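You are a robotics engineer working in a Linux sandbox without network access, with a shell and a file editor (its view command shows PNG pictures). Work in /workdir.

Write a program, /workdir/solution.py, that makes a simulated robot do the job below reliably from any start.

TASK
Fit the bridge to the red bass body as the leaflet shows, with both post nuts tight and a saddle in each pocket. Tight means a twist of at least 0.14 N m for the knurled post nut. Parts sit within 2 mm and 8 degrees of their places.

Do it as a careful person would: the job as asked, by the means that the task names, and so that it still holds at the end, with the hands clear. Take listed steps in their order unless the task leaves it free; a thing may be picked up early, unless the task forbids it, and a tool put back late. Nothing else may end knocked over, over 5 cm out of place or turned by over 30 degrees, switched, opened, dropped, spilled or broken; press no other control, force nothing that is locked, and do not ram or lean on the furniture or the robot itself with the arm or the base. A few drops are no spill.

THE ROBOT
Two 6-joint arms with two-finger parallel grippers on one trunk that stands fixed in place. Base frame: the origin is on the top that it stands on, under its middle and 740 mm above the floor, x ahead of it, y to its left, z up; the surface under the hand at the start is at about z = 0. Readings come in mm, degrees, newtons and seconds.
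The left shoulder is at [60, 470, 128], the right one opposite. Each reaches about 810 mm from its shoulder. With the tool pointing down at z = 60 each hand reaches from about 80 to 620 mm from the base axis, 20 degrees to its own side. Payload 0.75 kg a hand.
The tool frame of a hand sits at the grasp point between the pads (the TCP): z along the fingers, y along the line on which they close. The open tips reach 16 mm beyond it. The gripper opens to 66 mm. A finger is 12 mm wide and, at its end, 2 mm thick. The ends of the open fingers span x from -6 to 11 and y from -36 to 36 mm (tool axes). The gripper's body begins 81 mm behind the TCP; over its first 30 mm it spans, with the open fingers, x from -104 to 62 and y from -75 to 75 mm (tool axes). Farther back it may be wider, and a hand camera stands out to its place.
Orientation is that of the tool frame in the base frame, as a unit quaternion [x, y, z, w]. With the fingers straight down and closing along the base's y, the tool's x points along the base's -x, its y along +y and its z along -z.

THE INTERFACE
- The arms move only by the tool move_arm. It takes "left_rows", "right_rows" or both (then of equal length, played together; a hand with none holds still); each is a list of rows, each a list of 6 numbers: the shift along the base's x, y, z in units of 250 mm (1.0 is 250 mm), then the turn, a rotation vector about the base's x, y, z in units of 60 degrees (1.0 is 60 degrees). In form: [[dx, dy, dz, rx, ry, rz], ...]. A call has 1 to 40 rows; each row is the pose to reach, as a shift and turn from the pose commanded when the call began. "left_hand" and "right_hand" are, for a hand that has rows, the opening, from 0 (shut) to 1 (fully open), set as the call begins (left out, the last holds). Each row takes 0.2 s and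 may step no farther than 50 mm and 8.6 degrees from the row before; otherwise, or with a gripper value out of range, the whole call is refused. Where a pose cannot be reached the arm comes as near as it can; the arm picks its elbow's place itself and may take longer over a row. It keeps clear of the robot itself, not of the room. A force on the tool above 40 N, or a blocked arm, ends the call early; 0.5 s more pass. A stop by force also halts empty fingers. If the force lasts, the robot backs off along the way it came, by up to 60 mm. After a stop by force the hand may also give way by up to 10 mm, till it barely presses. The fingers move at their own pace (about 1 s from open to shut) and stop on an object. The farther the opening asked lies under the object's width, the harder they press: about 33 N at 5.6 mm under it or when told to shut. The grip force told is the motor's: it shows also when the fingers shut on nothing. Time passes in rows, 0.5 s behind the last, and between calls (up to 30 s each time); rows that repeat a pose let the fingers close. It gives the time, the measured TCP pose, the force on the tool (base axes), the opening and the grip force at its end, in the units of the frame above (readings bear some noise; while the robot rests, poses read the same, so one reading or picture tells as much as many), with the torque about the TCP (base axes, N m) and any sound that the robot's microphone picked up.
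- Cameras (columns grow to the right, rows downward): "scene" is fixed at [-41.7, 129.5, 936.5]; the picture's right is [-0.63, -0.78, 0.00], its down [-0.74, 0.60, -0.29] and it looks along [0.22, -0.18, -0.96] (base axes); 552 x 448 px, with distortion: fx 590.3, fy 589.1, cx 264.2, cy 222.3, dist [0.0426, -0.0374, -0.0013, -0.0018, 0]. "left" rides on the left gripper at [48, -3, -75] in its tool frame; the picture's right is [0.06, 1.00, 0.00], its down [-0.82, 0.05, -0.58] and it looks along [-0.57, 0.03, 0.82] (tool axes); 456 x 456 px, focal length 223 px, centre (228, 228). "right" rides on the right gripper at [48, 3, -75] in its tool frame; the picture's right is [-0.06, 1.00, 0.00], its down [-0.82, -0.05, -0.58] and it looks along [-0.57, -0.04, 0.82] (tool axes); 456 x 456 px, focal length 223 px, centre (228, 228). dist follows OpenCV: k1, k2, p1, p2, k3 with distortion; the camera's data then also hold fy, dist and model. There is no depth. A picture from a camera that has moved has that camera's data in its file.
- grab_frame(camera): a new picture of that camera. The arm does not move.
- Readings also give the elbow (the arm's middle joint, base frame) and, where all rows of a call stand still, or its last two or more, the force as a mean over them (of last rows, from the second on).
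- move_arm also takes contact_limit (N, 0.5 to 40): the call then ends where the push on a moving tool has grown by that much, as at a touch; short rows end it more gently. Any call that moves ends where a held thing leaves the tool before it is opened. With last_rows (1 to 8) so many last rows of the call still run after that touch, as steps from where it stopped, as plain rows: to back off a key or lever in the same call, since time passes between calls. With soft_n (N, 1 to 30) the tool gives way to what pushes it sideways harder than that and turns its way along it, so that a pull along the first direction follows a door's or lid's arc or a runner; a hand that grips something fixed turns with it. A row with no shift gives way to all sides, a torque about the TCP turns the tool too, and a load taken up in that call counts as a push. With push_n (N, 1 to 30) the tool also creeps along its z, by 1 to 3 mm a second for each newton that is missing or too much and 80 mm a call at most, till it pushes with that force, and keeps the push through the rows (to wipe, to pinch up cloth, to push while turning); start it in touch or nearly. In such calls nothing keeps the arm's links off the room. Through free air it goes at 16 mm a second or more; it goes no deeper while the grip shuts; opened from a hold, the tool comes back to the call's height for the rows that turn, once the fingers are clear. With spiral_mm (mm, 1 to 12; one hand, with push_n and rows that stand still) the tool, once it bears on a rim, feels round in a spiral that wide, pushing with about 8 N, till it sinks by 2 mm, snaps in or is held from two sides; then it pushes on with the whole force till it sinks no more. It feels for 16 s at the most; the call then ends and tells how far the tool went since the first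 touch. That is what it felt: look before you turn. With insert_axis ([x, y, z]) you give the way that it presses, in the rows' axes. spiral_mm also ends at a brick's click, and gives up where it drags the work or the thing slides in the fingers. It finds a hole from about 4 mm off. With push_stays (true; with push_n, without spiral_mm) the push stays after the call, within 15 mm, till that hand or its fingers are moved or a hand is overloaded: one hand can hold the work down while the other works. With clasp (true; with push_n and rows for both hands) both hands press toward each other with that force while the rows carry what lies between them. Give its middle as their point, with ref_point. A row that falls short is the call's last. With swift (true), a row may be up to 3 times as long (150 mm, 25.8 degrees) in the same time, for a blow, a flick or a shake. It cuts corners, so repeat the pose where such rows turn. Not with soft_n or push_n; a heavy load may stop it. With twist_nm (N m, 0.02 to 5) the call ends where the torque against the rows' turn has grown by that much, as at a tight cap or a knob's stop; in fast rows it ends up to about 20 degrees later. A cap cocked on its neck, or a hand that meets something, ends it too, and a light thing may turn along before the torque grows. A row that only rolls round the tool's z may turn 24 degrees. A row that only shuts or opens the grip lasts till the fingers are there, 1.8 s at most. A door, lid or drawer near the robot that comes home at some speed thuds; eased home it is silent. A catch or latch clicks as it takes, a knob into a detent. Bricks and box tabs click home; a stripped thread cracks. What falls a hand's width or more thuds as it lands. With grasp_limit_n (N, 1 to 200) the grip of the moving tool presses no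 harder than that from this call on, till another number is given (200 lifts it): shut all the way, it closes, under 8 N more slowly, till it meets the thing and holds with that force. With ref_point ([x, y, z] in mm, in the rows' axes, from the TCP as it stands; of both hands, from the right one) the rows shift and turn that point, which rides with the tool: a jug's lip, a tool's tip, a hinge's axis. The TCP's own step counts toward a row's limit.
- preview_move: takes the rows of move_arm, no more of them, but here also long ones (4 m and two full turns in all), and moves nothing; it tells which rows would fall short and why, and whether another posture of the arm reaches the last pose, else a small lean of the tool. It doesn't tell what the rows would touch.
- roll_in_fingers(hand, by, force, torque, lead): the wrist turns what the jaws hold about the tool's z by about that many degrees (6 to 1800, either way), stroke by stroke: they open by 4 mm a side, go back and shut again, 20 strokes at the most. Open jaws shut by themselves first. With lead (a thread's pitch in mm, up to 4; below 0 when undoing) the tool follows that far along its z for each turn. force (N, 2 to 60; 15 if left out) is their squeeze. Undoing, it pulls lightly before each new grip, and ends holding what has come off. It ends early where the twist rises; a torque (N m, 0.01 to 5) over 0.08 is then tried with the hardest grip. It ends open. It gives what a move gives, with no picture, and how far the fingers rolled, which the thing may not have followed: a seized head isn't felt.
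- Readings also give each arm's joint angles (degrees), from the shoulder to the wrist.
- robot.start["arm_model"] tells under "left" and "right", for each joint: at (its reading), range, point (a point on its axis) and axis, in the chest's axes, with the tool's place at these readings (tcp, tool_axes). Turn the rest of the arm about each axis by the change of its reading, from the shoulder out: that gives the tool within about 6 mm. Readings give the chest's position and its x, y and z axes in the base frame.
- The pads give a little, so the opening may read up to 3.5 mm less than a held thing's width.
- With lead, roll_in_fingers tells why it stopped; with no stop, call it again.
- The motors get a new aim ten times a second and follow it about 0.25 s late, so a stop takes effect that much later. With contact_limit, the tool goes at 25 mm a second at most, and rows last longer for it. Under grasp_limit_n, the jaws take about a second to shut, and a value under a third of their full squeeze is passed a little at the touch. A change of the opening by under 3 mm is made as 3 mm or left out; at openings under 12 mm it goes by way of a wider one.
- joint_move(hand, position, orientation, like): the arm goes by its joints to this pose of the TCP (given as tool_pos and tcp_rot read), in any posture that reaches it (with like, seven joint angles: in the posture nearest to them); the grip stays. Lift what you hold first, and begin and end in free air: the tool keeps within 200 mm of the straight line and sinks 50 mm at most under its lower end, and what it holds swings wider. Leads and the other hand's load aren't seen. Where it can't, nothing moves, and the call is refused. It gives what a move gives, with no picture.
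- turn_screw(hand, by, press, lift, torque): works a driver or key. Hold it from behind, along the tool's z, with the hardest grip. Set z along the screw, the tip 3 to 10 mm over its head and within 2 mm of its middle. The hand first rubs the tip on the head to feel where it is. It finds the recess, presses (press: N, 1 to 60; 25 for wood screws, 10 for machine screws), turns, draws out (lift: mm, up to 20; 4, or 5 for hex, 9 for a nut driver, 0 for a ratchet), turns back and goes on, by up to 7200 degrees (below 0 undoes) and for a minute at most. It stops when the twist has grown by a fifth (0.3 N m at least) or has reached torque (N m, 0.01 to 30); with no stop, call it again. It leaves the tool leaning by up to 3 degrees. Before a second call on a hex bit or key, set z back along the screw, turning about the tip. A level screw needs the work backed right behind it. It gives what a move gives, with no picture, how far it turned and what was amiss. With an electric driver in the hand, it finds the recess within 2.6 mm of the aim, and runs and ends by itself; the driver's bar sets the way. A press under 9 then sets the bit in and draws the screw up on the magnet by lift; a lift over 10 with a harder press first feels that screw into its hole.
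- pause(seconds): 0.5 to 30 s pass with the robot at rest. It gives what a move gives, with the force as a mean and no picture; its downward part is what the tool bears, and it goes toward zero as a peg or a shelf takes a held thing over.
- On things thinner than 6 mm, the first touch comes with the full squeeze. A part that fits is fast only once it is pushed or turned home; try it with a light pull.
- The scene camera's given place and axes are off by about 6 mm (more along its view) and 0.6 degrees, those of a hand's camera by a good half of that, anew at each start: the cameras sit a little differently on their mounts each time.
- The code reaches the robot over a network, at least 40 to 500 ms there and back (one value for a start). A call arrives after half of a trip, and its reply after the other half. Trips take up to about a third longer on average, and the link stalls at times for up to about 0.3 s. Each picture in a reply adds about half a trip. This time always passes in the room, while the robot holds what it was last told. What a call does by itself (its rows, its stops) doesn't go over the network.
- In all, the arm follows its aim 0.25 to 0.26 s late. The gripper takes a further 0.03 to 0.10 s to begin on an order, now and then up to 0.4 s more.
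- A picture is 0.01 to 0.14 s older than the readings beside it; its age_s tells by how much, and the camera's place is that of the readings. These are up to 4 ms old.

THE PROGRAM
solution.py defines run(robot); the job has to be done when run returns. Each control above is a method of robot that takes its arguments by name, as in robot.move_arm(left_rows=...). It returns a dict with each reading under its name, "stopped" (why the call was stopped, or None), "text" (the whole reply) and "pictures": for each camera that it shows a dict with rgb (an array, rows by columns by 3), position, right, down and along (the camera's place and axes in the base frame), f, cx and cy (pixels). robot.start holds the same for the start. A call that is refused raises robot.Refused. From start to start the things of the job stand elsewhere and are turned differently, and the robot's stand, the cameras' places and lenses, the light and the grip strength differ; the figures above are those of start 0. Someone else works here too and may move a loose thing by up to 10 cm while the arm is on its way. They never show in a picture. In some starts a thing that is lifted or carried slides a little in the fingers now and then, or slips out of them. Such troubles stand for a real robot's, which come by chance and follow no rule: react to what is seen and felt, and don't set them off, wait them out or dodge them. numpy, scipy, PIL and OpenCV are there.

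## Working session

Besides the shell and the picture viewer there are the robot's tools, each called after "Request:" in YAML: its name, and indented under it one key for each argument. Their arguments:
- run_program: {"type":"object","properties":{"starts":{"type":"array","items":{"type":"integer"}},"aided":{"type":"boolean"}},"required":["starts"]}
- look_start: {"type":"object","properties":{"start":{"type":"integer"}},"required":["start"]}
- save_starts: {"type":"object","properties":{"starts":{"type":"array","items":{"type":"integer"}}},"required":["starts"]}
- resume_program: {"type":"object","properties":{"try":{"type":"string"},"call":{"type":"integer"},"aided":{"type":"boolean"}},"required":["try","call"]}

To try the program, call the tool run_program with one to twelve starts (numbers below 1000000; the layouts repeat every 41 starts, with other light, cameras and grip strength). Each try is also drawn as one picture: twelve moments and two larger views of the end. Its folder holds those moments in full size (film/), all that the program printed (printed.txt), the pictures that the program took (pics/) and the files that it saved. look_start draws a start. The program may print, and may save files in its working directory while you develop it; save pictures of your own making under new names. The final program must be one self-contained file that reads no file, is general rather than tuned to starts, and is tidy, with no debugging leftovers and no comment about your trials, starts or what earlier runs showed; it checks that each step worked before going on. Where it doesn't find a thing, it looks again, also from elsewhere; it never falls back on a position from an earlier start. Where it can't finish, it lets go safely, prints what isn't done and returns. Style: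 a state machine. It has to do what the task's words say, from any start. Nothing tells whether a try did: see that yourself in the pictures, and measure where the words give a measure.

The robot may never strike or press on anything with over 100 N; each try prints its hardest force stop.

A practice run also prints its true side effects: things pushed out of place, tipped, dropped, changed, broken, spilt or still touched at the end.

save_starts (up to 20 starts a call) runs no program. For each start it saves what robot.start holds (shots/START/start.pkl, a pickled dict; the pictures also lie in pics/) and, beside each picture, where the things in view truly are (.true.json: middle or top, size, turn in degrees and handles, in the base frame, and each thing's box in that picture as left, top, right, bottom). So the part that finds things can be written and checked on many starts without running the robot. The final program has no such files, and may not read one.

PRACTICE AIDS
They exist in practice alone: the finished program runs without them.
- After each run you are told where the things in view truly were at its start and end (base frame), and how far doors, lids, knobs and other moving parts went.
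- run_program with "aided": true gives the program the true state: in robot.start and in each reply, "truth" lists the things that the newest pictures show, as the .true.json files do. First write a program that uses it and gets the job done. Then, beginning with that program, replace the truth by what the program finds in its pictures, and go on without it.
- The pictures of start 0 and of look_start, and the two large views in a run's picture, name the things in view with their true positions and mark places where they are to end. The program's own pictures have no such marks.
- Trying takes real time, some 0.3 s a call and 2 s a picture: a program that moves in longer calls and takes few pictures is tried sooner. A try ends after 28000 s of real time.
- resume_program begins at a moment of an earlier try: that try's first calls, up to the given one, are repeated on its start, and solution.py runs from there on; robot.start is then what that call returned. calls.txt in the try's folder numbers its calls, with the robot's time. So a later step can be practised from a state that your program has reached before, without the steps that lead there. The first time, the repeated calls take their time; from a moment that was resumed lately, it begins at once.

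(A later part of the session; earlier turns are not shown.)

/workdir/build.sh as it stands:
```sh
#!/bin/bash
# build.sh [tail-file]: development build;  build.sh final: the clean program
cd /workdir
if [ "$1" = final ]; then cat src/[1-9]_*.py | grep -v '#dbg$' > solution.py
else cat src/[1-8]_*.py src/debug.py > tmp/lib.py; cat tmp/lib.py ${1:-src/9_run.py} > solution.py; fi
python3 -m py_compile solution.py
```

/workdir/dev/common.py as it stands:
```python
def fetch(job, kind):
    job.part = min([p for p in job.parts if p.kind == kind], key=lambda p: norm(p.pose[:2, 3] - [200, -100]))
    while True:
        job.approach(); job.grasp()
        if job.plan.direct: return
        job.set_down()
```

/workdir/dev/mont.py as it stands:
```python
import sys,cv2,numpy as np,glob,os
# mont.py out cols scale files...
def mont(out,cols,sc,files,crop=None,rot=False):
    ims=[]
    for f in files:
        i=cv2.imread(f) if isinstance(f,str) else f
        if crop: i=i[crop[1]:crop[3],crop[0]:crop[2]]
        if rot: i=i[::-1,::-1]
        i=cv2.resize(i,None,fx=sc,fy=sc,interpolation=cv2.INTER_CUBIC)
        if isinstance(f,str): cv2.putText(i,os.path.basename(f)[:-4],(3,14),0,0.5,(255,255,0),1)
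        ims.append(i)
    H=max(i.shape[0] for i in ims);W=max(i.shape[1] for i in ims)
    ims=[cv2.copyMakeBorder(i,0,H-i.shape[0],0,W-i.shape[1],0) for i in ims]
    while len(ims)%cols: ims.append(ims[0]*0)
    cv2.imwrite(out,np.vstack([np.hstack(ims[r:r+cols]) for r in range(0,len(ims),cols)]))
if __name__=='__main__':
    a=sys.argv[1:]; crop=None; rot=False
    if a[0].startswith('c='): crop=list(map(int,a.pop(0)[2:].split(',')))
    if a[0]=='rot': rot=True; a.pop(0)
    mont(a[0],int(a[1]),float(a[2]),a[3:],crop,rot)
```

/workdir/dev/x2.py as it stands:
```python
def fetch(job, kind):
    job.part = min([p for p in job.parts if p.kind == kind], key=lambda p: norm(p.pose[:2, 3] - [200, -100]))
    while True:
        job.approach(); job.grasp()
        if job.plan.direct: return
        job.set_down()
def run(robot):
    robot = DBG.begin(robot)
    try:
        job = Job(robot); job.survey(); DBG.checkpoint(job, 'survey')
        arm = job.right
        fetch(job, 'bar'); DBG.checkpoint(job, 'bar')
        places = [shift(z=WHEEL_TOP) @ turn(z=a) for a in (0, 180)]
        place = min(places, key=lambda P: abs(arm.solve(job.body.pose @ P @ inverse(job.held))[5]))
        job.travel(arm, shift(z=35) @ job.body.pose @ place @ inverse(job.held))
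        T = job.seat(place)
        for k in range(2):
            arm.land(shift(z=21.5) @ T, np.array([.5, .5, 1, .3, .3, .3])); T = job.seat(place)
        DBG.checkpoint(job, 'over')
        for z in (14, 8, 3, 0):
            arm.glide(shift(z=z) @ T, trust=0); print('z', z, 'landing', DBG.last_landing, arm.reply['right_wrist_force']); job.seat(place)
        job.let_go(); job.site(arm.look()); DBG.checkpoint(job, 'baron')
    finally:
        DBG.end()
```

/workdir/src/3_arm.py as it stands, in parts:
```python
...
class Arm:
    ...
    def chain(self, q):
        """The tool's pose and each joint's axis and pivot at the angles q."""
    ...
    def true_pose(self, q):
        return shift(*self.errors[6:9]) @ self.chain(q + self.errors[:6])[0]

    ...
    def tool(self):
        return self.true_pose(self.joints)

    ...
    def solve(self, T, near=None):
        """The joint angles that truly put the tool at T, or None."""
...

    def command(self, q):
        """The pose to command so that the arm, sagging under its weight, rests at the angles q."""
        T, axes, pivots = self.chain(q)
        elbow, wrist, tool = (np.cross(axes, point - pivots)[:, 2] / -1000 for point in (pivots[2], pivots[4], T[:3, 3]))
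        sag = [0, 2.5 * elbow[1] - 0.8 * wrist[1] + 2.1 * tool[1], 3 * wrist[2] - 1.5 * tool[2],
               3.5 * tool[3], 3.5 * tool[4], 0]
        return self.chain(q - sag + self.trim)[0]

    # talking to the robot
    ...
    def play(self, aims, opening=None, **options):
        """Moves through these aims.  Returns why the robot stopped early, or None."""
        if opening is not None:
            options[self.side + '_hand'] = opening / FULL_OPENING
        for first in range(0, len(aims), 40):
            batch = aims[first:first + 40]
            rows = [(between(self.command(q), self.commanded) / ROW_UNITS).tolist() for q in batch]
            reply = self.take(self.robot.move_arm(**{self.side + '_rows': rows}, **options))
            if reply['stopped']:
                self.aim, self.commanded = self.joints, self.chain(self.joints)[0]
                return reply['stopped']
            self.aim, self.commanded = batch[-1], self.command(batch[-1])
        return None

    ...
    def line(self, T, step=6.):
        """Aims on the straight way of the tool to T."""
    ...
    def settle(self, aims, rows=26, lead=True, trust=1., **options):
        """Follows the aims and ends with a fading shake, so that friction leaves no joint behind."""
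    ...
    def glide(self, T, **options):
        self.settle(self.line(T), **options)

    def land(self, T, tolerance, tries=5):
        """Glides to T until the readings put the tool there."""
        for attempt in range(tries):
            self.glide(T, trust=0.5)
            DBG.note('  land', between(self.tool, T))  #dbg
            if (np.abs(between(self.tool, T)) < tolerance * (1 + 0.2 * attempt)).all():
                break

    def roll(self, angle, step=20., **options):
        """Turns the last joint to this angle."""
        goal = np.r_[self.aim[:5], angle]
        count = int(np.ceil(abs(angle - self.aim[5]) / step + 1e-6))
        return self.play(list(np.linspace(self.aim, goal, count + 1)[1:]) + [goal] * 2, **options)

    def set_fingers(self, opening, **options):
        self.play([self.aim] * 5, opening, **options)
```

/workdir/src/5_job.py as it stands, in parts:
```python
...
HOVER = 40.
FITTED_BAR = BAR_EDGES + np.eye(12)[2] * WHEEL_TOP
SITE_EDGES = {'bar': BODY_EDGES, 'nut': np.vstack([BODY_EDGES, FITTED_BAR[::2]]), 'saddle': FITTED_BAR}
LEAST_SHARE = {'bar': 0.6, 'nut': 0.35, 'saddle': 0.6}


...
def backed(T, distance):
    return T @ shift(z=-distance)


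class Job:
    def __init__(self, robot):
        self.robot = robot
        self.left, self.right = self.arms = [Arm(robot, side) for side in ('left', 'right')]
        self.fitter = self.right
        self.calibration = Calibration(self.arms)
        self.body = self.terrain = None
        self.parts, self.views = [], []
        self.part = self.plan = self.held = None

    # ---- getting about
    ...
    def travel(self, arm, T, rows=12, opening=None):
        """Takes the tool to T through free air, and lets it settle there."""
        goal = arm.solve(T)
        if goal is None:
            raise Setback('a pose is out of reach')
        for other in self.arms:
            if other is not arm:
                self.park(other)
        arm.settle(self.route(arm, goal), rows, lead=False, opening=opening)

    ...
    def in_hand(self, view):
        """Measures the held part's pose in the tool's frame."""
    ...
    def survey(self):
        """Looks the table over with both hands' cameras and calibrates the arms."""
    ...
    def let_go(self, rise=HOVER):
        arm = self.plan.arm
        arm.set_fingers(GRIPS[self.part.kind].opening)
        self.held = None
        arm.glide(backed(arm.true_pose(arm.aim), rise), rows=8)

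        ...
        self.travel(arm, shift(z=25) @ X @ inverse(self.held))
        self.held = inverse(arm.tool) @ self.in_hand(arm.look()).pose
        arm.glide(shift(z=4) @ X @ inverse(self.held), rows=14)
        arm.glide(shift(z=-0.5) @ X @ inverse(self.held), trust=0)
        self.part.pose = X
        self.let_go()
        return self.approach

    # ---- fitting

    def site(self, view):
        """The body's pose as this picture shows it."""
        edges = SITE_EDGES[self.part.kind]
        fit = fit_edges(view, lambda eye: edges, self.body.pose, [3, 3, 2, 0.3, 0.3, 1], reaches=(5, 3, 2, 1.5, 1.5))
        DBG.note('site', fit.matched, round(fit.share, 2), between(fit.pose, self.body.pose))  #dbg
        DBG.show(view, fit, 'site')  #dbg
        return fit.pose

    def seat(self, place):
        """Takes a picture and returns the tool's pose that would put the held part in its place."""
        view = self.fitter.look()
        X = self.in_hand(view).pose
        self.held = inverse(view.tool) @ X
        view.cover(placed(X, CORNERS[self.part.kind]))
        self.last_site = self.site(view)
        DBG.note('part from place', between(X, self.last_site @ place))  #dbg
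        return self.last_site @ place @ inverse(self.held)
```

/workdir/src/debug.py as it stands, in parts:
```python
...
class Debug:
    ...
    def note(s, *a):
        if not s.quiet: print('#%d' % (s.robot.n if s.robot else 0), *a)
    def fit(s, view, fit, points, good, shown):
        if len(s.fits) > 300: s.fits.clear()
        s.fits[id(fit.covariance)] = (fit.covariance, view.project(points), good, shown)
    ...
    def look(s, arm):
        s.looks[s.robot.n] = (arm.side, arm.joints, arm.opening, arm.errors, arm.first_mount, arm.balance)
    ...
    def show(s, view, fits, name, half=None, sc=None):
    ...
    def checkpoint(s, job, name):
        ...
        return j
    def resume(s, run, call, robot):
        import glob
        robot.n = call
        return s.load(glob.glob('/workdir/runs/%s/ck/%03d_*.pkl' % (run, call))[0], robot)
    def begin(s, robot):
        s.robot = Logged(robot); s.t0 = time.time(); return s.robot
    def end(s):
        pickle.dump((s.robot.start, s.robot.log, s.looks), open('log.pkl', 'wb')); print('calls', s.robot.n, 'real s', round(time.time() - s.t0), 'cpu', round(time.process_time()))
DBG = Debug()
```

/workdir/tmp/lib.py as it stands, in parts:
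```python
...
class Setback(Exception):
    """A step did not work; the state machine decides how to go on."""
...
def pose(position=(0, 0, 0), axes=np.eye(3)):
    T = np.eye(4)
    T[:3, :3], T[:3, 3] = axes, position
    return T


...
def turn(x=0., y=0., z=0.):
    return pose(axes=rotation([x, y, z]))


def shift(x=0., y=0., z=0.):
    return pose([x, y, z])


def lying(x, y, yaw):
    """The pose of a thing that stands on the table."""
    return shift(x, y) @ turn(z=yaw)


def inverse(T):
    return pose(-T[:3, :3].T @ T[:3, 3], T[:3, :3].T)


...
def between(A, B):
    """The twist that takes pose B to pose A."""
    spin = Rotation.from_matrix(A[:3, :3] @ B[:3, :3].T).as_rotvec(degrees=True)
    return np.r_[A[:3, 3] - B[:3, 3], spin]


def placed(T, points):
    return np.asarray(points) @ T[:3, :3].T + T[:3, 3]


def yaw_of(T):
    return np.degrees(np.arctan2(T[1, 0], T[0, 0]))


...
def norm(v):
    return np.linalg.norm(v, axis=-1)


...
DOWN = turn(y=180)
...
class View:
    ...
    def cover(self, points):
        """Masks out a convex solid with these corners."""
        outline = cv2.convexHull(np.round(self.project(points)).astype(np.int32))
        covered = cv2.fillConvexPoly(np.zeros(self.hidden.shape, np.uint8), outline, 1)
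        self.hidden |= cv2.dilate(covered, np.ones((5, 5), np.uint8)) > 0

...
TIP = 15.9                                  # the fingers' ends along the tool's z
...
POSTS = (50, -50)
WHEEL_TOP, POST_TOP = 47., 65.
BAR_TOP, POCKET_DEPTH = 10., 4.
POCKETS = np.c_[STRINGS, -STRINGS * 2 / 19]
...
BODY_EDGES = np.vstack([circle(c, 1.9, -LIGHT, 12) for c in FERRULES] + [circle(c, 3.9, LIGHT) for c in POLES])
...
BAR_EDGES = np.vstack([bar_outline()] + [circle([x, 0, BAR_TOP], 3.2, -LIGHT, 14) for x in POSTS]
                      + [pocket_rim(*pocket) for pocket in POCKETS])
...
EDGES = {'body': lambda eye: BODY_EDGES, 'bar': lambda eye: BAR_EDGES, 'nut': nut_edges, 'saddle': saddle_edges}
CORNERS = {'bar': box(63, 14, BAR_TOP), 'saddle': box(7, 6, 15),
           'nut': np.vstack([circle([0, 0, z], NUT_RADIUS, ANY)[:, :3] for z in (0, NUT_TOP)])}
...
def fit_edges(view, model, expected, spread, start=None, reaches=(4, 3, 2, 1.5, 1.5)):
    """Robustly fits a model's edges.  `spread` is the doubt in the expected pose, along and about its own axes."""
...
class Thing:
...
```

```bash
cd /workdir && python3 - <<'E'
p='src/5_job.py'; s=open(p).read()
s=s[:s.index("    # ---- fitting")]+'''    # ---- fitting

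    def site(self, view):
        """The body's pose as this picture shows it, by its marks and by the bar once that is on."""
        for slot in self.slots[1:]:
            if slot.filled:
                view.cover(placed(self.body.pose @ slot.pose, CORNERS[slot.kind]))
        edges = np.vstack([BODY_EDGES, FITTED_BAR[::3]]) if self.slots[0].filled else BODY_EDGES
        fit = fit_edges(view, lambda eye: edges, self.body.pose, [3, 3, 2, 0.3, 0.3, 1], reaches=(5, 3, 2, 1.5, 1.5))
        DBG.note('site', fit.matched, round(fit.share, 2), between(fit.pose, self.body.pose))  #dbg
        DBG.show(view, fit, 'site')  #dbg
        if fit.share < 0.6 or fit.matched < 40:
            raise Setback('the body is not where it was')
        self.body = Thing('body', lying(*fit.pose[:2, 3], yaw_of(fit.pose)))
        if self.slot.kind != 'saddle':
            return fit.pose
        X = fit.pose  #dbg
        fit = fit_edges(view, lambda eye: FITTED_BAR, fit.pose, [0.3, 0.3, 0.1, 0.03, 0.03, 0.3], reaches=(1.5, 1.5))
        DBG.note('  bar', fit.matched, round(fit.share, 2), between(fit.pose, X))  #dbg
        DBG.show(view, fit, 'bar')  #dbg
        return fit.pose

    def seat_for(self, site, angle=0):
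        """The tool's pose that puts the held part in its place, with the last joint nearest to this angle."""
        kind, arm = self.slot.kind, self.fitter
        if kind == 'nut':
            centre, seat = self.held[:3, 3], site @ self.slot.pose @ DOWN
            q = arm.solve(seat @ shift(*-centre))
            seat = seat @ turn(z=0 if q is None else angle - q[5])
            return seat @ shift(*-centre)
        seats = [site @ self.slot.pose @ turn(z=spin) @ inverse(self.held) for spin in (0, 180)]
        return max(seats, key=lambda T: -T[:3, 0] @ site[:3, 0])

    def sight_seat(self):
        """Takes a picture of the held part and of the site.  Returns the tool's pose that seats the part."""
        view = self.fitter.look()
        X = self.in_hand(view).pose
        self.held = inverse(view.tool) @ X
        view.cover(placed(X, CORNERS[self.slot.kind]))
        site = self.site(view)
        DBG.note('part from place', between(X, site @ self.slot.pose), 'truth', DBG.truth(self))  #dbg
        return self.seat_for(site, self.fitter.aim[5])

    def line_up(self, angle=0):
        """Brings the held part just above its place.  Returns the tool's pose that seats it."""
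        arm, above = self.fitter, ENTRY[self.slot.kind]
        self.travel(arm, shift(z=above + 18) @ self.seat_for(self.body.pose, angle))
        seat = self.sight_seat()
        arm.glide(shift(z=above + 9) @ seat)
        arm.land(shift(z=above + 3) @ seat, np.array([0.7, 0.7, 1, 0.4, 0.4, 0.4]), 3)
        return self.sight_seat()

    def fit_bar(self):
        arm, seat = self.fitter, self.line_up()
        arm.settle(arm.line(shift(z=ENTRY['bar'] - 5) @ seat, 1.), trust=0)
        seat = self.sight_seat()
        arm.settle(arm.line(shift(z=-1) @ seat, 1.), trust=0)
        self.sight_seat()
        self.let_go()
        self.slot.filled = True

    def fit_saddle(self):
        arm, seat = self.fitter, self.line_up()
        for attempt in range(6):
            arm.settle(arm.line(shift(z=-0.5) @ seat, 0.7), trust=0)
            DBG.note('pressed', between(arm.tool, seat))  #dbg
            seat = self.sight_seat()
            if (arm.tool - seat)[2, 3] < 2.2:
                break
            arm.glide(shift(z=ENTRY['saddle'] + 2) @ seat, trust=0.3)
        self.let_go()
        self.slot.filled = True

    def fit_nut(self):
        arm, seat = self.fitter, self.line_up(-STROKE)
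        arm.settle(arm.line(shift(z=ENTRY['nut'] - 4) @ seat, 0.7), trust=0)
        DBG.note('pressed', between(arm.tool, seat))  #dbg
        self.sight_seat()
        arm.roll(STROKE, 10)
        DBG.note('turned', between(arm.tool, seat))  #dbg
        self.sight_seat()
        pressed = arm.tool
        arm.glide(shift(z=ENTRY['nut'] + 5 - (arm.true_pose(arm.aim) - seat)[2, 3]) @ arm.true_pose(arm.aim), rows=14, trust=0)
        DBG.note('pulled', between(arm.tool, pressed))  #dbg
        arm.glide(pressed, rows=4, trust=0)
        arm.set_fingers(26)
        self.held = None
'''
s=s.replace('''FITTED_BAR = BAR_EDGES + np.eye(12)[2] * WHEEL_TOP
SITE_EDGES = {'bar': BODY_EDGES, 'nut': np.vstack([BODY_EDGES, FITTED_BAR[::2]]), 'saddle': FITTED_BAR}
''','''FITTED_BAR = BAR_EDGES + np.eye(12)[2] * WHEEL_TOP
ENTRY = {'bar': POST_TOP - WHEEL_TOP, 'nut': POST_TOP - WHEEL_TOP - BAR_TOP, 'saddle': POCKET_DEPTH}
STROKE = 150.
''')
s=s.replace('''class Job:
''','''class Slot:
    """A part's place, in the body's frame."""

    def __init__(self, kind, x, y, z):
        self.kind, self.pose, self.filled = kind, shift(x, y, z), False


class Job:
''')
s=s.replace('''        self.part = self.plan = self.held = None
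''','''        self.part = self.plan = self.held = self.slot = None
        self.slots = [Slot('bar', 0, 0, WHEEL_TOP)] + [Slot('nut', x, 0, WHEEL_TOP + BAR_TOP) for x in POSTS]
        self.slots += [Slot('saddle', x, y, WHEEL_TOP + BAR_TOP - POCKET_DEPTH) for x, y in POCKETS[::-1]]
''')
s=s.replace("rows, lead=False, opening=opening)","rows, lead=False, trust=0.3, opening=opening)")
open(p,'w').write(s)
p='src/debug.py'; s=open(p).read()
s=s.replace("    def resume(","""    def truth(s, job):
        T = s.robot.log[-1][2].get('truth') if s.robot else None
        if not T: return ''
        bar = [t for t in T if t['name'] == 'bridge bar']; c = job.fitter.tool[:3, 3]
        t = min(T, key=lambda t: norm(np.array(t['centre']) - c))
        return t['centre'], t['yaw'], t['tilt'], bar and bar[0]['centre']
    def resume(""")
open(p,'w').write(s)
E
cat dev/common.py - > dev/x2.py <<'E'
def run(robot):
    robot = DBG.begin(robot)
    try:
        job = Job(robot); job.survey(); DBG.checkpoint(job, 'survey')
        for i in (0, 3, 4, 1):
            job.slot = job.slots[i]; kind = job.slot.kind
            fetch(job, kind); DBG.checkpoint(job, kind)
            getattr(job, 'fit_' + kind)(); job.parts.remove(job.part); DBG.checkpoint(job, 'fitted')
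    finally:
        DBG.end()
E
./build.sh dev/x2.py
```

```text
(no output)
```

Request:
run_program:
  starts: [0,23]
  aided: true

```text
start 0: the program crashed; ended at 337 s after 102 calls; force stops 0; side effects: none; picture: runs/017_start0/film.png
truly, at the start (base frame, mm): bridge bar middle [339.0, 71.0, 5.0], turned -96.0 degrees; brass saddle middle [142.0, 81.0, 8.0], turned -114.0 degrees; brass saddle middle [181.0, 101.0, 8.0], turned 51.0 degrees; brass saddle middle [113.0, 44.0, 8.0], turned -169.0 degrees; brass saddle middle [344.0, 23.0, 8.0], turned -37.0 degrees; knurled post nut middle [368.0, 154.0, 5.0], turned -127.0 degrees; knurled post nut middle [253.0, 157.0, 5.0], turned 169.0 degrees; red bass body middle [283.0, -224.0, 32.0], turned -90.0 degrees; wound coil middle [328.0, 260.0, 6.0], turned -93.0 degrees; pole piece middle [201.0, 209.0, 19.0], turned 90.0 degrees; wound coil middle [268.0, 260.0, 6.0], turned -88.0 degrees; bridge leaflet middle [542.0, -80.0, 133.0], turned -90.0 degrees; pole piece middle [201.0, 243.0, 19.0], turned 90.0 degrees; pole piece middle [165.0, 209.0, 19.0], turned 90.0 degrees; pole piece middle [201.0, 277.0, 19.0], turned 90.0 degrees; pole piece middle [165.0, 243.0, 19.0], turned 90.0 degrees
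truly, at the end (base frame, mm): bridge bar middle [283.0, -90.0, 52.0], turned -90.0 degrees; brass saddle middle [142.0, 81.0, 8.0], turned -114.0 degrees; brass saddle middle [181.0, 101.0, 8.0], turned 51.0 degrees; brass saddle middle [311.0, -93.0, 60.0], turned -90.0 degrees; brass saddle middle [293.0, 92.0, 8.0], turned -28.0 degrees; knurled post nut middle [368.0, 154.0, 5.0], turned -127.0 degrees; knurled post nut middle [253.0, 157.0, 5.0], turned 169.0 degrees; bridge leaflet middle [542.0, -80.0, 133.0], turned -90.0 degrees; red bass body middle [283.0, -224.0, 32.0], turned -90.0 degrees; pole piece middle [201.0, 209.0, 19.0], turned 90.0 degrees; wound coil middle [328.0, 260.0, 6.0], turned -93.0 degrees; wound coil middle [268.0, 260.0, 6.0], turned -88.0 degrees; pole piece middle [165.0, 209.0, 19.0], turned 90.0 degrees; pole piece middle [201.0, 243.0, 19.0], turned 90.0 degrees; pole piece middle [165.0, 243.0, 19.0], turned 90.0 degrees; pole piece middle [201.0, 277.0, 19.0], turned 90.0 degrees
2  41.28  21.1    0.     0.   -79.02]
#83 measure saddle 86 0.96 [109.42  43.49   0.02   0.    -0.02 -78.42]
#84   land [ 1.19 -1.05 -2.76 -0.52  0.01 -0.11]
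#85   land [-0.3  -1.35 -3.06 -0.52  0.01 -0.1 ]
#86   land [-0.34 -0.15 -1.18 -0.11 -0.01  0.06]
#87   land [ 0.05  0.05 -0.29  0.05  0.02 -0.1 ]
#88 measure saddle 87 0.97 [109.13  43.42   0.    -0.02   0.07 -78.87]
#88 grasp off [-0.05 -0.38 -0.27 -0.01 -0.06  0.35]
#91 in hand 41 1.0 change [ 0.49 -0.17 -0.25 -0.09  0.46 -0.2 ] at [ 2.92 -0.15 20.59] width 10.8
#93 in hand 41 1.0 change [-0.17 -0.07  0.55 -0.04  0.54 -0.  ] at [ 2.75 -0.22 21.14] width 10.8
#93 site 153 0.93 [ 0.33 -0.12 -0.24 -0.29 -0.07 -0.01]
#93   bar 134 0.85 [ 0.16  0.11  0.12 -0.   -0.    0.14]
#93 part from place [-1.47  0.63 24.77  0.24  0.43 -0.02] truth ([310.0, -92.0, 86.0], -90.0, 0, [283.0, -89.0, 52.0])
#95   land [-0.45 -0.17  0.83  0.18 -0.    0.01]
#96 in hand 41 1.0 change [ 0.11  0.04 -0.32 -0.02 -0.13  0.05] at [ 2.87 -0.17 20.81] width 10.8
#96 site 142 0.88 [ 0.1   0.08 -0.19 -0.23  0.02 -0.12]
#96   bar 128 0.85 [ 0.05  0.1   0.12 -0.   -0.    0.14]
#96 part from place [-0.63 -0.01  8.13  0.14 -0.23  0.08] truth ([311.0, -92.0, 69.0], -90.0, 1, [283.0, -89.0, 52.0])
#97 pressed [ 0.22 -0.45  0.25 -0.09  0.01  0.01]
#98 in hand 36 0.92 change [-1.42 -0.01  1.43 -0.   -2.25 -0.05] at [ 1.45 -0.18 22.25] width 10.8
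#98 site 139 0.87 [-0.07 -0.17 -0.2  -0.21 -0.03  0.1 ]
#98   bar 122 0.82 [ 0.04  0.04  0.06 -0.   -0.   -0.06]
#98 part from place [ 1.77 -0.21 -1.11 -0.12 -2.2   0.17] truth ([311.0, -93.0, 62.0], -90.0, 1, [283.0, -90.0, 52.0])
#100 plan saddle right 6.4 True [344.06  23.06  21.1    0.     0.     0.  ]
#102 measure saddle 0 0.0 [342.77  22.78   0.04   0.     0.01   2.88]
calls 102 real s 253 cpu 22
Traceback (most recent call last):
  File "solution.py", line 1262, in run
    fetch(job, kind); DBG.checkpoint(job, kind)
    ~~~~~^^^^^^^^^^^
  File "solution.py", line 1253, in fetch
    job.approach(); job.grasp()
    ~~~~~~~~~~~~^^
  File "solution.py", line 1007, in approach
    self.resight(plan.arm)
    ~~~~~~~~~~~~^^^^^^^^^^
  File "solution.py", line 916, in resight
    raise Setback(f'the {self.part.kind} is not where it was')
<run_path>.Setback: the saddle is not where it was

start 23: the program crashed; ended at 637 s after 176 calls; force stops 0; side effects: none; picture: runs/017_start23/film.png
truly, at the start (base frame, mm): bridge bar middle [271.0, 72.0, 5.0], turned -59.0 degrees; brass saddle middle [24.0, 95.0, 8.0], turned -175.0 degrees; brass saddle middle [371.0, 88.0, 8.0], turned 116.0 degrees; brass saddle middle [74.0, 43.0, 8.0], turned 112.0 degrees; brass saddle middle [357.0, 151.0, 8.0], turned -154.0 degrees; knurled post nut middle [172.0, 39.0, 5.0], turned -12.0 degrees; knurled post nut middle [144.0, 146.0, 5.0], turned 169.0 degrees; wound coil middle [328.0, 260.0, 6.0], turned -93.0 degrees; wound coil middle [268.0, 260.0, 6.0], turned -88.0 degrees; bridge leaflet middle [551.0, -80.0, 133.0], turned -90.0 degrees; red bass body middle [283.0, -224.0, 32.0], turned -90.0 degrees; pole piece middle [201.0, 209.0,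 19.0], turned 90.0 degrees; pole piece middle [201.0, 243.0, 19.0], turned 90.0 degrees; pole piece middle [201.0, 277.0, 19.0], turned 90.0 degrees; pole piece middle [201.0, 311.0, 19.0], turned 90.0 degrees; pole piece middle [165.0, 209.0, 19.0], turned 90.0 degrees
truly, at the end (base frame, mm): bridge bar middle [283.0, -89.0, 52.0], turned 90.0 degrees; brass saddle middle [24.0, 95.0, 8.0], turned -175.0 degrees; brass saddle middle [293.0, -90.0, 60.0], turned 90.0 degrees; brass saddle middle [312.0, -92.0, 60.0], turned 90.0 degrees; brass saddle middle [357.0, 151.0, 8.0], turned -154.0 degrees; knurled post nut middle [172.0, 39.0, 5.0], turned -12.0 degrees; knurled post nut middle [144.0, 146.0, 5.0], turned 169.0 degrees; pole piece middle [165.0, 209.0, 19.0], turned 90.0 degrees; pole piece middle [201.0, 209.0, 19.0], turned 90.0 degrees; pole piece middle [165.0, 243.0, 19.0], turned 90.0 degrees; pole piece middle [201.0, 243.0, 19.0], turned 90.0 degrees; pole piece middle [165.0, 277.0, 19.0], turned 90.0 degrees; pole piece middle [201.0, 277.0, 19.0], turned 90.0 degrees; wound coil middle [268.0, 260.0, 6.0], turned -88.0 degrees; red bass body middle [283.0, -224.0, 32.0], turned -90.0 degrees; wound coil middle [328.0, 260.0, 6.0], turned -93.0 degrees
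0, 79.0], 90.0, 0, [283.0, -89.0, 52.0])
#159   land [-0.81 -0.99 -0.95 -0.23  0.3   0.25]
#160   land [-1.07  0.05  0.5  -0.21 -0.06  0.01]
#161   land [ 0.8  -1.35  0.6  -0.1  -0.16  0.02]
#162 in hand 46 1.0 change [ 0.16  0.01  0.87 -0.05 -0.18  0.06] at [ 3.2  -0.07 21.25] width 10.8
#162 site 136 0.84 [ 0.01  0.05  0.76 -0.04  0.11 -0.08]
#162   bar 117 0.79 [ 0.18  0.1   0.02 -0.    0.    0.19]
#162 part from place [ 0.69 -1.43  6.69 -0.07 -0.39  0.03] truth ([293.0, -92.0, 68.0], 90.0, 1, [283.0, -89.0, 52.0])
#163 pressed [-0.18  0.07  1.72  0.27 -0.02 -0.15]
#164 in hand 36 0.8 change [-0.72 -0.04  0.63  0.03 -1.3  -0.  ] at [ 2.47 -0.12 21.88] width 10.8
#164 site 126 0.82 [-0.28  0.06  0.59 -0.34  0.19 -0.07]
#164   bar 110 0.78 [ 0.08  0.06  0.07 -0.   -0.    0.01]
#164 part from place [ 0.86 -0.12  1.21  0.54 -1.4   0.11] truth ([292.0, -90.0, 63.0], 90.0, 0, [283.0, -89.0, 52.0])
#166 plan nut right 0.1 True [173.01  36.37  18.9    0.     0.     0.  ]
#168 measure nut 62 0.94 [172.1   35.82   0.7    0.03   0.05  -0.  ]
#168 plan nut right 0.1 True [172.6   35.82  18.9    0.     0.     0.  ]
#170 measure nut 57 0.86 [171.94  35.49   1.25   0.06   0.03   0.  ]
#171   land [-2.02  1.74  1.16  0.35 -0.08 -0.09]
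#172   land [-0.19  0.65  2.79  0.23 -0.2  -0.11]
#173   land [-0.01  2.56  2.87  0.34 -0.2   0.11]
#174   land [-1.33  0.72 -0.25  0.22  0.04  0.14]
#175   land [ 1.4  -1.09 -0.12 -0.14  0.03 -0.1 ]
#176 measure nut 51 0.77 [172.03  35.78   1.55   0.03   0.04   0.  ]
calls 176 real s 441 cpu 34
Traceback (most recent call last):
  File "solution.py", line 1262, in run
    fetch(job, kind); DBG.checkpoint(job, kind)
    ~~~~~^^^^^^^^^^^
  File "solution.py", line 1253, in fetch
    job.approach(); job.grasp()
                    ~~~~~~~~~^^
  File "solution.py", line 1018, in grasp
    X = self.resight(arm)
  File "solution.py", line 913, in resight
    fit = self.measure(view, self.part)
  File "solution.py", line 907, in measure
    DBG.show(view, fit, part.kind)  #dbg
    ~~~~~~~~^^^^^^^^^^^^^^^^^^^^^^
  File "solution.py", line 1192, in show
    U = np.vstack([s.fits[id(f.covariance)][1][s.fits[id(f.covariance)][3]] for f in fits] + [np.zeros((0, 2))])
                   ~~~~~~^^^^^^^^^^^^^^^^^^
KeyError: 140548191641232
```

```bash
cd /workdir && ls runs/017_start23/ck; python3 - <<'E'
p='src/debug.py'; s=open(p).read()
s=s.replace("if len(s.fits) > 300: s.fits.clear()","if len(s.fits) > 400: del s.fits[next(iter(s.fits))]")
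open(p,'w').write(s)
E
cat dev/common.py - > dev/x3.py <<'E'
def nuts(r): return [(t['centre'], t['yaw'], t['tilt']) for t in r.get('truth', []) if t['centre'][2] > 25 and t['name'][:3] in ('knu', 'red')]
def run(robot):
    robot = DBG.begin(robot)
    try:
        job = DBG.resume('017_start23', 166, robot); arm = job.right
        def tell(s): r = arm.reply; print('#%d' % robot.n, s, 'torque', r['right_wrist_torque'][2], 'q6', arm.joints[5].round(1), 'lag', (arm.aim - arm.joints)[5].round(2), 'tool', between(arm.tool, axis)[:5], 'w', arm.opening, r['right_gripper_force'], nuts(r))
        job.slot = job.slots[2]; fetch(job, 'nut'); job.fit_nut()
        arm.roll(0)
        T = arm.true_pose(arm.aim); axis = job.site(arm.look()) @ job.slot.pose @ shift(z=2.5 + TIP) @ DOWN
        T = axis @ turn(z=yaw_of(inverse(axis) @ T))
        arm.land(T, np.array([.7, .7, .7, .4, .4, .4]), 3); tell('centred')
        for k in range(10):
            arm.roll(-150); arm.set_fingers(0); tell('shut')
            stopped = arm.roll(150, 10, twist_nm=0.12); tell('turned')
            if stopped: break
            arm.set_fingers(26)
        DBG.checkpoint(job, 'stopped')
        arm.set_fingers(26); tell('open'); arm.settle([arm.aim], trust=0); tell('settled')
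    finally:
        DBG.end()
E
./build.sh dev/x3.py
```

```text
031_survey.pkl
048_bar.pkl
063_fitted.pkl
100_saddle.pkl
117_fitted.pkl
155_saddle.pkl
166_fitted.pkl
```

Request:
resume_program:
  try: "017_start23"
  call: 166
  aided: true

```text
start 23: the program ran to its end; ended at 834 s after 61 calls; force stops 0; side effects: none; picture: runs/018_start23/film.png
truly, at the start (base frame, mm): bridge bar middle [271.0, 72.0, 5.0], turned -59.0 degrees; brass saddle middle [24.0, 95.0, 8.0], turned -175.0 degrees; brass saddle middle [371.0, 88.0, 8.0], turned 116.0 degrees; brass saddle middle [74.0, 43.0, 8.0], turned 112.0 degrees; brass saddle middle [357.0, 151.0, 8.0], turned -154.0 degrees; knurled post nut middle [172.0, 39.0, 5.0], turned -12.0 degrees; knurled post nut middle [144.0, 146.0, 5.0], turned 169.0 degrees; wound coil middle [328.0, 260.0, 6.0], turned -93.0 degrees; wound coil middle [268.0, 260.0, 6.0], turned -88.0 degrees; bridge leaflet middle [551.0, -80.0, 133.0], turned -90.0 degrees; red bass body middle [283.0, -224.0, 32.0], turned -90.0 degrees; pole piece middle [201.0, 209.0, 19.0], turned 90.0 degrees; pole piece middle [201.0, 243.0, 19.0], turned 90.0 degrees; pole piece middle [201.0, 277.0, 19.0], turned 90.0 degrees; pole piece middle [201.0, 311.0, 19.0], turned 90.0 degrees; pole piece middle [165.0, 209.0, 19.0], turned 90.0 degrees
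truly, at the end (base frame, mm): bridge bar middle [278.0, -92.0, 52.0], turned 91.0 degrees; brass saddle middle [24.0, 95.0, 8.0], turned -175.0 degrees; brass saddle middle [287.0, -92.0, 60.0], turned 91.0 degrees; brass saddle middle [306.0, -94.0, 60.0], turned 91.0 degrees; brass saddle middle [357.0, 151.0, 8.0], turned -154.0 degrees; knurled post nut middle [227.0, -93.0, 63.0], turned -159.0 degrees; knurled post nut middle [144.0, 146.0, 5.0], turned 169.0 degrees; red bass body middle [280.0, -226.0, 32.0], turned -89.0 degrees; pickup leaflet middle [542.0, 450.0, 133.0], turned -90.0 degrees; pole piece middle [201.0, 311.0, 19.0], turned 90.0 degrees; bridge leaflet middle [551.0, -80.0, 133.0], turned -90.0 degrees; pole piece middle [201.0, 209.0, 19.0], turned 90.0 degrees; wound coil middle [328.0, 260.0, 6.0], turned -93.0 degrees; pole piece middle [201.0, 277.0, 19.0], turned 90.0 degrees; pole piece middle [165.0, 209.0, 19.0], turned 90.0 degrees; wound coil middle [268.0, 260.0, 6.0], turned -88.0 degrees
e tool's z of: [20.0, -320.0]
#209 turned torque 0.0 q6 149.0 lag 0.99 tool [-1.67  1.56 -1.59 -0.41  0.42] w 16.5 32.8 [([229.0, -92.0, 65.0], 19.0, 0), ([281.0, -225.0, 32.0], -89.0, 0)]
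#212 shut torque 0.04 q6 -150.2 lag 0.18 tool [ 0.92  0.59 -1.45 -0.26  0.28] w 16.5 33.0 [([229.0, -92.0, 65.0], 20.0, 0), ([281.0, -225.0, 32.0], -89.0, 0)]
   #213 move_arm {'twist_nm': 0.12} stopped: None | right joints allow a turn about the tool's z of: [20.0, -320.0]
#213 turned torque 0.03 q6 149.0 lag 0.99 tool [-1.99  1.21 -2.14 -0.67  0.67] w 16.5 33.0 [([229.0, -92.0, 64.0], 81.0, 0), ([280.0, -225.0, 32.0], -89.0, 0)]
#216 shut torque 0.01 q6 -150.4 lag 0.4 tool [ 1.05  0.76 -2.01 -0.44  0.73] w 16.5 32.9 [([229.0, -92.0, 64.0], 82.0, 0), ([280.0, -225.0, 32.0], -89.0, 0)]
   #217 move_arm {'twist_nm': 0.12} stopped: None | right joints allow a turn about the tool's z of: [20.0, -320.0]
#217 turned torque 0.05 q6 148.7 lag 1.32 tool [-2.67  1.64 -2.12 -0.55  0.55] w 16.5 33.6 [([228.0, -92.0, 63.0], 144.0, 0), ([280.0, -226.0, 32.0], -89.0, 0)]
#220 shut torque 0.02 q6 -150.3 lag 0.25 tool [ 1.97  1.09 -1.77 -0.13  0.59] w 15.8 32.9 [([228.0, -92.0, 63.0], 149.0, 0), ([280.0, -226.0, 32.0], -89.0, 0)]
   #221 move_arm {'twist_nm': 0.12} stopped: None | right joints allow a turn about the tool's z of: [20.0, -320.0]
#221 turned torque 0.02 q6 148.9 lag 1.14 tool [-4.03  3.24 -2.08 -0.17  0.94] w 15.0 32.7 [([227.0, -93.0, 63.0], -144.0, 0), ([280.0, -226.0, 32.0], -89.0, 0)]
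#224 shut torque 0.02 q6 -150.4 lag 0.36 tool [ 2.74  0.97 -0.91 -0.14  0.89] w 14.2 33.2 [([227.0, -93.0, 63.0], -92.0, 0), ([280.0, -227.0, 32.0], -89.0, 0)]
   #225 move_arm {'twist_nm': 0.12} stopped: stopped in row 9 (right hand): the torque grew by the amount asked; the commanded pose is now the measured one | right joints allow a turn about the tool's z of: [250.0, -90.0] stopped in row 9 (right hand): the torque grew by the amount asked; the commanded pose is now the measured one
#225 turned torque -0.08 q6 -78.0 lag 0.0 tool [ 3.2  -7.08 -1.32 -0.02  1.67] w 14.2 33.2 [([227.0, -93.0, 63.0], -159.0, 0), ([280.0, -226.0, 32.0], -89.0, 0)]
#226 open torque 0.04 q6 -78.3 lag 0.39 tool [ 3.07 -5.69  0.92  0.29  1.25] w 26.2 0.1 [([227.0, -93.0, 63.0], -159.0, 0), ([280.0, -226.0, 32.0], -89.0, 0)]
#227 settled torque 0.07 q6 -78.6 lag 0.64 tool [ 4.73 -4.56  7.06  0.17 -0.24] w 26.2 0.1 [([227.0, -93.0, 63.0], -159.0, 0), ([280.0, -226.0, 32.0], -89.0, 0)]
calls 227 real s 222 cpu 6
```

```bash
cd /workdir && grep -v -e land -e measure -e plan runs/018_start23/printed.txt | head -24 | cut -c1-200
```

```text
#175 grasp off [-1.25  0.05 -0.1  -0.13 -0.14  0.12]
#180 grasp off [ 0.15 -0.78  0.71  0.32 -0.16  0.13]
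#183 in hand 40 0.83 change [-0.02 -0.05  0.07 -0.1   0.45  0.  ] at [ 0.58 -0.16 19.68] width 16.5
#186 in hand 44 0.92 change [ 0.04  0.01 -0.04 -0.04 -0.22 -0.  ] at [ 0.61 -0.14 19.64] width 16.5
#186 site 124 0.82 [ 0.41  0.07 -0.03 -0.47  0.1   0.17]
#186 part from place [   1.41    1.48   26.71    0.8     0.26 -146.5 ] truth ([235.0, -88.0, 88.0], -159.0, 1, [283.0, -89.0, 52.0])
#191 in hand 43 0.9 change [-0.01  0.03  0.03  0.07 -0.01 -0.  ] at [ 0.61 -0.12 19.67] width 16.5
#191 site 105 0.85 [ 0.07 -0.03  0.16 -0.42  0.08  0.09]
#191 part from place [  -0.69   -0.35   10.57   -0.45   -0.95 -146.62] truth ([233.0, -89.0, 72.0], -159.0, 1, [283.0, -89.0, 52.0])
#192 pressed [ 0.15  0.64  6.76  0.09 -0.   -0.06]
#193 in hand 35 0.73 change [ 0.12 -0.02  0.71  0.    0.8   0.  ] at [ 0.73 -0.14 20.38] width 16.8
#193 site 107 0.9 [ 0.1   0.82  0.41 -0.    0.17 -0.13]
#193 part from place [   0.05    0.24    5.71    0.58    0.19 -146.68] truth ([233.0, -89.0, 68.0], -173.0, 0, [283.0, -89.0, 52.0])
#194 turned [ 0.76 -0.12  5.83  0.05  0.96 60.91]
#195 in hand 45 0.94 change [-0.18 -0.01  0.17 -0.32  0.53  0.01] at [ 0.54 -0.15 20.56] width 16.8
#195 site 110 0.82 [-0.2   0.06  0.66  0.13  0.14 -0.07]
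#195 part from place [  0.01  -0.63   4.39  -0.03   0.93 -85.64] truth ([233.0, -89.0, 67.0], -110.0, 0, [283.0, -89.0, 52.0])
#196 pulled [-2.3  -1.32  0.23 -0.57  0.19 -0.34]
#200 site 105 0.96 [-2.19 -1.38  0.61  0.05  0.07  0.62]
#202 centred torque -0.05 q6 0.5 lag -0.06 tool [-0.26  0.32  0.81 -0.23  0.03] w 25.8 0.0 [([231.0, -91.0, 67.0], -109.0, 0), ([281.0, -224.0, 32.0], -90.0, 0)]
#204 shut torque -0.02 q6 -150.5 lag 0.52 tool [ 1.    0.56 -0.4  -0.43  0.57] w 16.5 32.2 [([231.0, -91.0, 67.0], -108.0, 0), ([281.0, -224.0, 32.0], -90.0, 0)]
   #205 move_arm {'twist_nm': 0.12} stopped: None | right joints allow a turn about the tool's z of: [20.0, -320.0]
#205 turned torque -0.01 q6 149.4 lag 0.58 tool [-0.67  0.85 -0.89 -0.4   0.42] w 16.5 33.4 [([230.0, -91.0, 66.0], -44.0, 0), ([281.0, -225.0, 32.0], -89.0, 0)]
#208 shut torque 0.06 q6 -150.6 lag 0.58 tool [ 1.49  0.66 -0.9  -0.44  0.57] w 16.5 32.5 [([230.0, -91.0, 66.0], -42.0, 0), ([281.0, -225.0, 32.0], -89.0, 0)]
```

```bash
cd /workdir && python3 - <<'E'
p='src/3_arm.py'; s=open(p).read()
s=s.replace('''                self.aim, self.commanded = self.joints, self.chain(self.joints)[0]
''','''                self.aim, self.trim, self.commanded = self.joints, self.sag(self.joints), self.chain(self.joints)[0]
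''')
s=s.replace('''    def command(self, q):
        """The pose to command so that the arm, sagging under its weight, rests at the angles q."""
''','''    def sag(self, q):
        """How far the joints give under the arm's weight."""
''')
s=s.replace('''        sag = [0, 2.5 * elbow[1] - 0.8 * wrist[1] + 2.1 * tool[1], 3 * wrist[2] - 1.5 * tool[2],
               3.5 * tool[3], 3.5 * tool[4], 0]
        return self.chain(q - sag + self.trim)[0]
''','''        return np.array([0, 2.5 * elbow[1] - 0.8 * wrist[1] + 2.1 * tool[1], 3 * wrist[2] - 1.5 * tool[2],
                         3.5 * tool[3], 3.5 * tool[4], 0])

    def command(self, q):
        """The pose to command so that the arm rests at the angles q."""
        return self.chain(q - self.sag(q) + self.trim)[0]
''')
open(p,'w').write(s)
p='src/5_job.py'; s=open(p).read()
s=s.replace("STROKE = 150.","STROKE = 168.")
s+='''
    def centre_on_post(self, offset=0.5):
        """Steers the open fingers round the post."""
        arm = self.fitter
        for _ in range(4):
            view = arm.look()
            post = self.site(view) @ self.slot.pose
            T = post @ shift(z=3.3 + TIP) @ DOWN
            T = T @ turn(z=yaw_of(inverse(T) @ arm.tool)) @ shift(x=-offset)
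            fit = fit_edges(view, EDGES['nut'], post @ shift(z=3), [0.2, 0.2, 4, 0.1, 0.1, 0.01])  #dbg
            off = between(inverse(arm.tool) @ T, np.eye(4))
            DBG.note('centre', off, 'nut', fit.matched, between(fit.pose, post)[:3], DBG.truth(self))  #dbg
            if (np.abs(off) < [0.7, 1.2, 1.2, 1, 1, 9]).all():
                return
            arm.glide(T, rows=20, trust=0.5)
'''
open(p,'w').write(s)
E
cat dev/common.py - > dev/x3.py <<'E'
def nuts(r): return [(t['centre'], t['yaw']) for t in r.get('truth', []) if t['centre'][2] > 25 and t['name'][:3] in ('knu',)]
def run(robot):
    robot = DBG.begin(robot)
    try:
        job = DBG.resume('017_start23', 166, robot); arm = job.right
        def tell(s): r = arm.reply; print('#%d' % robot.n, s, 'torque', r['right_wrist_torque'][2], 'q6', arm.joints[5].round(1), 'lag', (arm.aim - arm.joints)[5].round(2), 'tool', between(arm.tool, job.body.pose @ job.slot.pose @ shift(z=TIP) @ DOWN)[:5], 'w', arm.opening, r['right_gripper_force'], nuts(r))
        job.slot = job.slots[2]; fetch(job, 'nut'); job.fit_nut()
        for k in range(10):
            arm.roll(-STROKE); job.centre_on_post(); arm.set_fingers(0); tell('shut')
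            stopped = arm.roll(STROKE, 10, twist_nm=0.1); tell('turned')
            if stopped: break
            arm.set_fingers(26)
        DBG.checkpoint(job, 'stopped')
        arm.set_fingers(26); tell('open'); arm.roll(0); job.centre_on_post(2); DBG.checkpoint(job, 'centred'); arm.set_fingers(0); tell('shut')
        for k in range(12): arm.roll(arm.aim[5] + 1, 1); tell('step')
        for k in range(4): arm.roll(arm.aim[5] + 4, 1); tell('step')
        arm.set_fingers(26); tell('open'); job.centre_on_post(0); arm.glide(backed(arm.tool, 60), trust=0); print(DBG.last_landing)
        for P in ([200, -200, 200], [300, 50, 100]): job.travel(arm, shift(*P) @ DOWN); arm.glide(shift(*P) @ DOWN, trust=0); print(DBG.last_landing, arm.trim, arm.sag(arm.aim))
    finally:
        DBG.end()
E
./build.sh dev/x3.py
```

```text
(no output)
```

Request:
resume_program:
  try: "017_start23"
  call: 166
  aided: true

```text
start 23: the program crashed; ended at 724 s after 34 calls; force stops 0; side effects: none; picture: runs/019_start23/film.png
truly, at the start (base frame, mm): bridge bar middle [271.0, 72.0, 5.0], turned -59.0 degrees; brass saddle middle [24.0, 95.0, 8.0], turned -175.0 degrees; brass saddle middle [371.0, 88.0, 8.0], turned 116.0 degrees; brass saddle middle [74.0, 43.0, 8.0], turned 112.0 degrees; brass saddle middle [357.0, 151.0, 8.0], turned -154.0 degrees; knurled post nut middle [172.0, 39.0, 5.0], turned -12.0 degrees; knurled post nut middle [144.0, 146.0, 5.0], turned 169.0 degrees; wound coil middle [328.0, 260.0, 6.0], turned -93.0 degrees; wound coil middle [268.0, 260.0, 6.0], turned -88.0 degrees; bridge leaflet middle [551.0, -80.0, 133.0], turned -90.0 degrees; red bass body middle [283.0, -224.0, 32.0], turned -90.0 degrees; pole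 piece middle [201.0, 209.0, 19.0], turned 90.0 degrees; pole piece middle [201.0, 243.0, 19.0], turned 90.0 degrees; pole piece middle [201.0, 277.0, 19.0], turned 90.0 degrees; pole piece middle [201.0, 311.0, 19.0], turned 90.0 degrees; pole piece middle [165.0, 209.0, 19.0], turned 90.0 degrees
truly, at the end (base frame, mm): bridge bar middle [280.0, -90.0, 52.0], turned 91.0 degrees; brass saddle middle [24.0, 95.0, 8.0], turned -175.0 degrees; brass saddle middle [290.0, -91.0, 60.0], turned 90.0 degrees; brass saddle middle [309.0, -93.0, 60.0], turned 91.0 degrees; brass saddle middle [357.0, 151.0, 8.0], turned -154.0 degrees; knurled post nut middle [231.0, -91.0, 67.0], turned -118.0 degrees; knurled post nut middle [144.0, 146.0, 5.0], turned 169.0 degrees; red bass body middle [281.0, -225.0, 32.0], turned -89.0 degrees; pickup leaflet middle [542.0, 450.0, 133.0], turned -90.0 degrees; pole piece middle [201.0, 311.0, 19.0], turned 90.0 degrees; pole piece middle [201.0, 209.0, 19.0], turned 90.0 degrees; bridge leaflet middle [551.0, -80.0, 133.0], turned -90.0 degrees; pole piece middle [165.0, 209.0, 19.0], turned 90.0 degrees; wound coil middle [328.0, 260.0, 6.0], turned -93.0 degrees; pole piece middle [201.0, 277.0, 19.0], turned 90.0 degrees; wound coil middle [268.0, 260.0, 6.0], turned -88.0 degrees
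0.03 -0.11]
#179   land [ 0.28  0.56 -0.19  0.21  0.04 -0.09]
#180 measure nut 57 0.86 [171.93  35.81   1.37   0.04   0.06  -0.  ]
#180 grasp off [ 0.47 -0.6  -0.37  0.21 -0.04 -0.09]
#183 in hand 43 0.9 change [-0.09 -0.11  0.25 -0.09  0.63  0.  ] at [ 0.87 -0.18 18.78] width 16.5
#186 in hand 44 0.92 change [ 0.02  0.05 -0.03  0.02 -0.4  -0.  ] at [ 0.89 -0.13 18.75] width 16.5
#186 site 107 0.83 [ 0.65  0.03  0.06 -0.48 -0.06  0.2 ]
#186 part from place [   1.31    2.27   27.43    1.43    0.6  -128.31] truth ([235.0, -87.0, 89.0], -141.0, 1, [283.0, -89.0, 52.0])
#188   land [ 0.92  0.9   1.91  0.31 -0.12  0.27]
#189   land [-1.53 -0.79  0.55  0.08 -0.13  0.03]
#190   land [-0.72  0.19  0.05 -0.29  0.07 -0.09]
#191 in hand 41 0.85 change [-0.07 -0.05  0.07  0.32 -0.2  -0.  ] at [ 0.82 -0.18 18.83] width 16.5
#191 site 89 0.82 [-0.09  0.05  0.38 -0.49  0.03  0.01]
#191 part from place [  -0.82    0.03   10.58   -0.45   -0.91 -128.39] truth ([233.0, -89.0, 72.0], -141.0, 1, [283.0, -89.0, 52.0])
#192 pressed [ 0.36 -0.29  5.56 -0.02  0.   -0.21]
#193 in hand 37 0.79 change [-0.64  0.02 -0.14 -0.02  0.79  0.01] at [ 0.18 -0.15 18.68] width 16.5
#193 site 89 0.87 [ 0.44  0.08  0.04 -0.3  -0.05 -0.08]
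#193 part from place [  -0.39   -0.77    6.12    0.55    0.05 -128.77] truth ([233.0, -90.0, 68.0], -143.0, 0, [283.0, -89.0, 52.0])
#194 turned [ 0.75 -0.24  4.73 -0.19  0.64 24.74]
#195 in hand 44 0.94 change [-0.04  0.02  0.29 -0.28  0.78  0.01] at [ 0.14 -0.13 18.97] width 16.5
#195 site 61 0.71 [-0.22  0.06  0.04 -0.11  0.02 -0.03]
#195 part from place [  -0.05   -0.77    4.93    0.46    0.72 -103.8 ] truth ([234.0, -90.0, 67.0], -118.0, 0, [283.0, -89.0, 52.0])
#196 pulled [-2.59 -1.63  0.33 -0.7   0.3   0.07]
#200 site 54 0.47 [-1.49 -0.33  1.25  0.32  0.28 -0.62]
calls 200 real s 101 cpu 4
Traceback (most recent call last):
  File "solution.py", line 1282, in run
    arm.roll(-STROKE); job.centre_on_post(); arm.set_fingers(0); tell('shut')
                       ~~~~~~~~~~~~~~~~~~^^
  File "solution.py", line 1170, in centre_on_post
    post = self.site(view) @ self.slot.pose
           ~~~~~~~~~^^^^^^
  File "solution.py", line 1089, in site
    raise Setback('the body is not where it was')
<run_path>.Setback: the body is not where it was
```

```bash
cd /workdir && grep -v -e land -e measure -e plan -e 'in hand' -e site -e 'stopped: None' runs/019_start23/printed.txt | head -n -24 | cut -c1-180
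```

```text
(no output)
```

```bash
cd /workdir && d=runs/019_start23/dbg; python3 dev/mont.py tmp/a.png 4 0.8 $d/186_site.png $d/191_site.png $d/195_site.png $d/200_site.png
```

```text
(no output)
```

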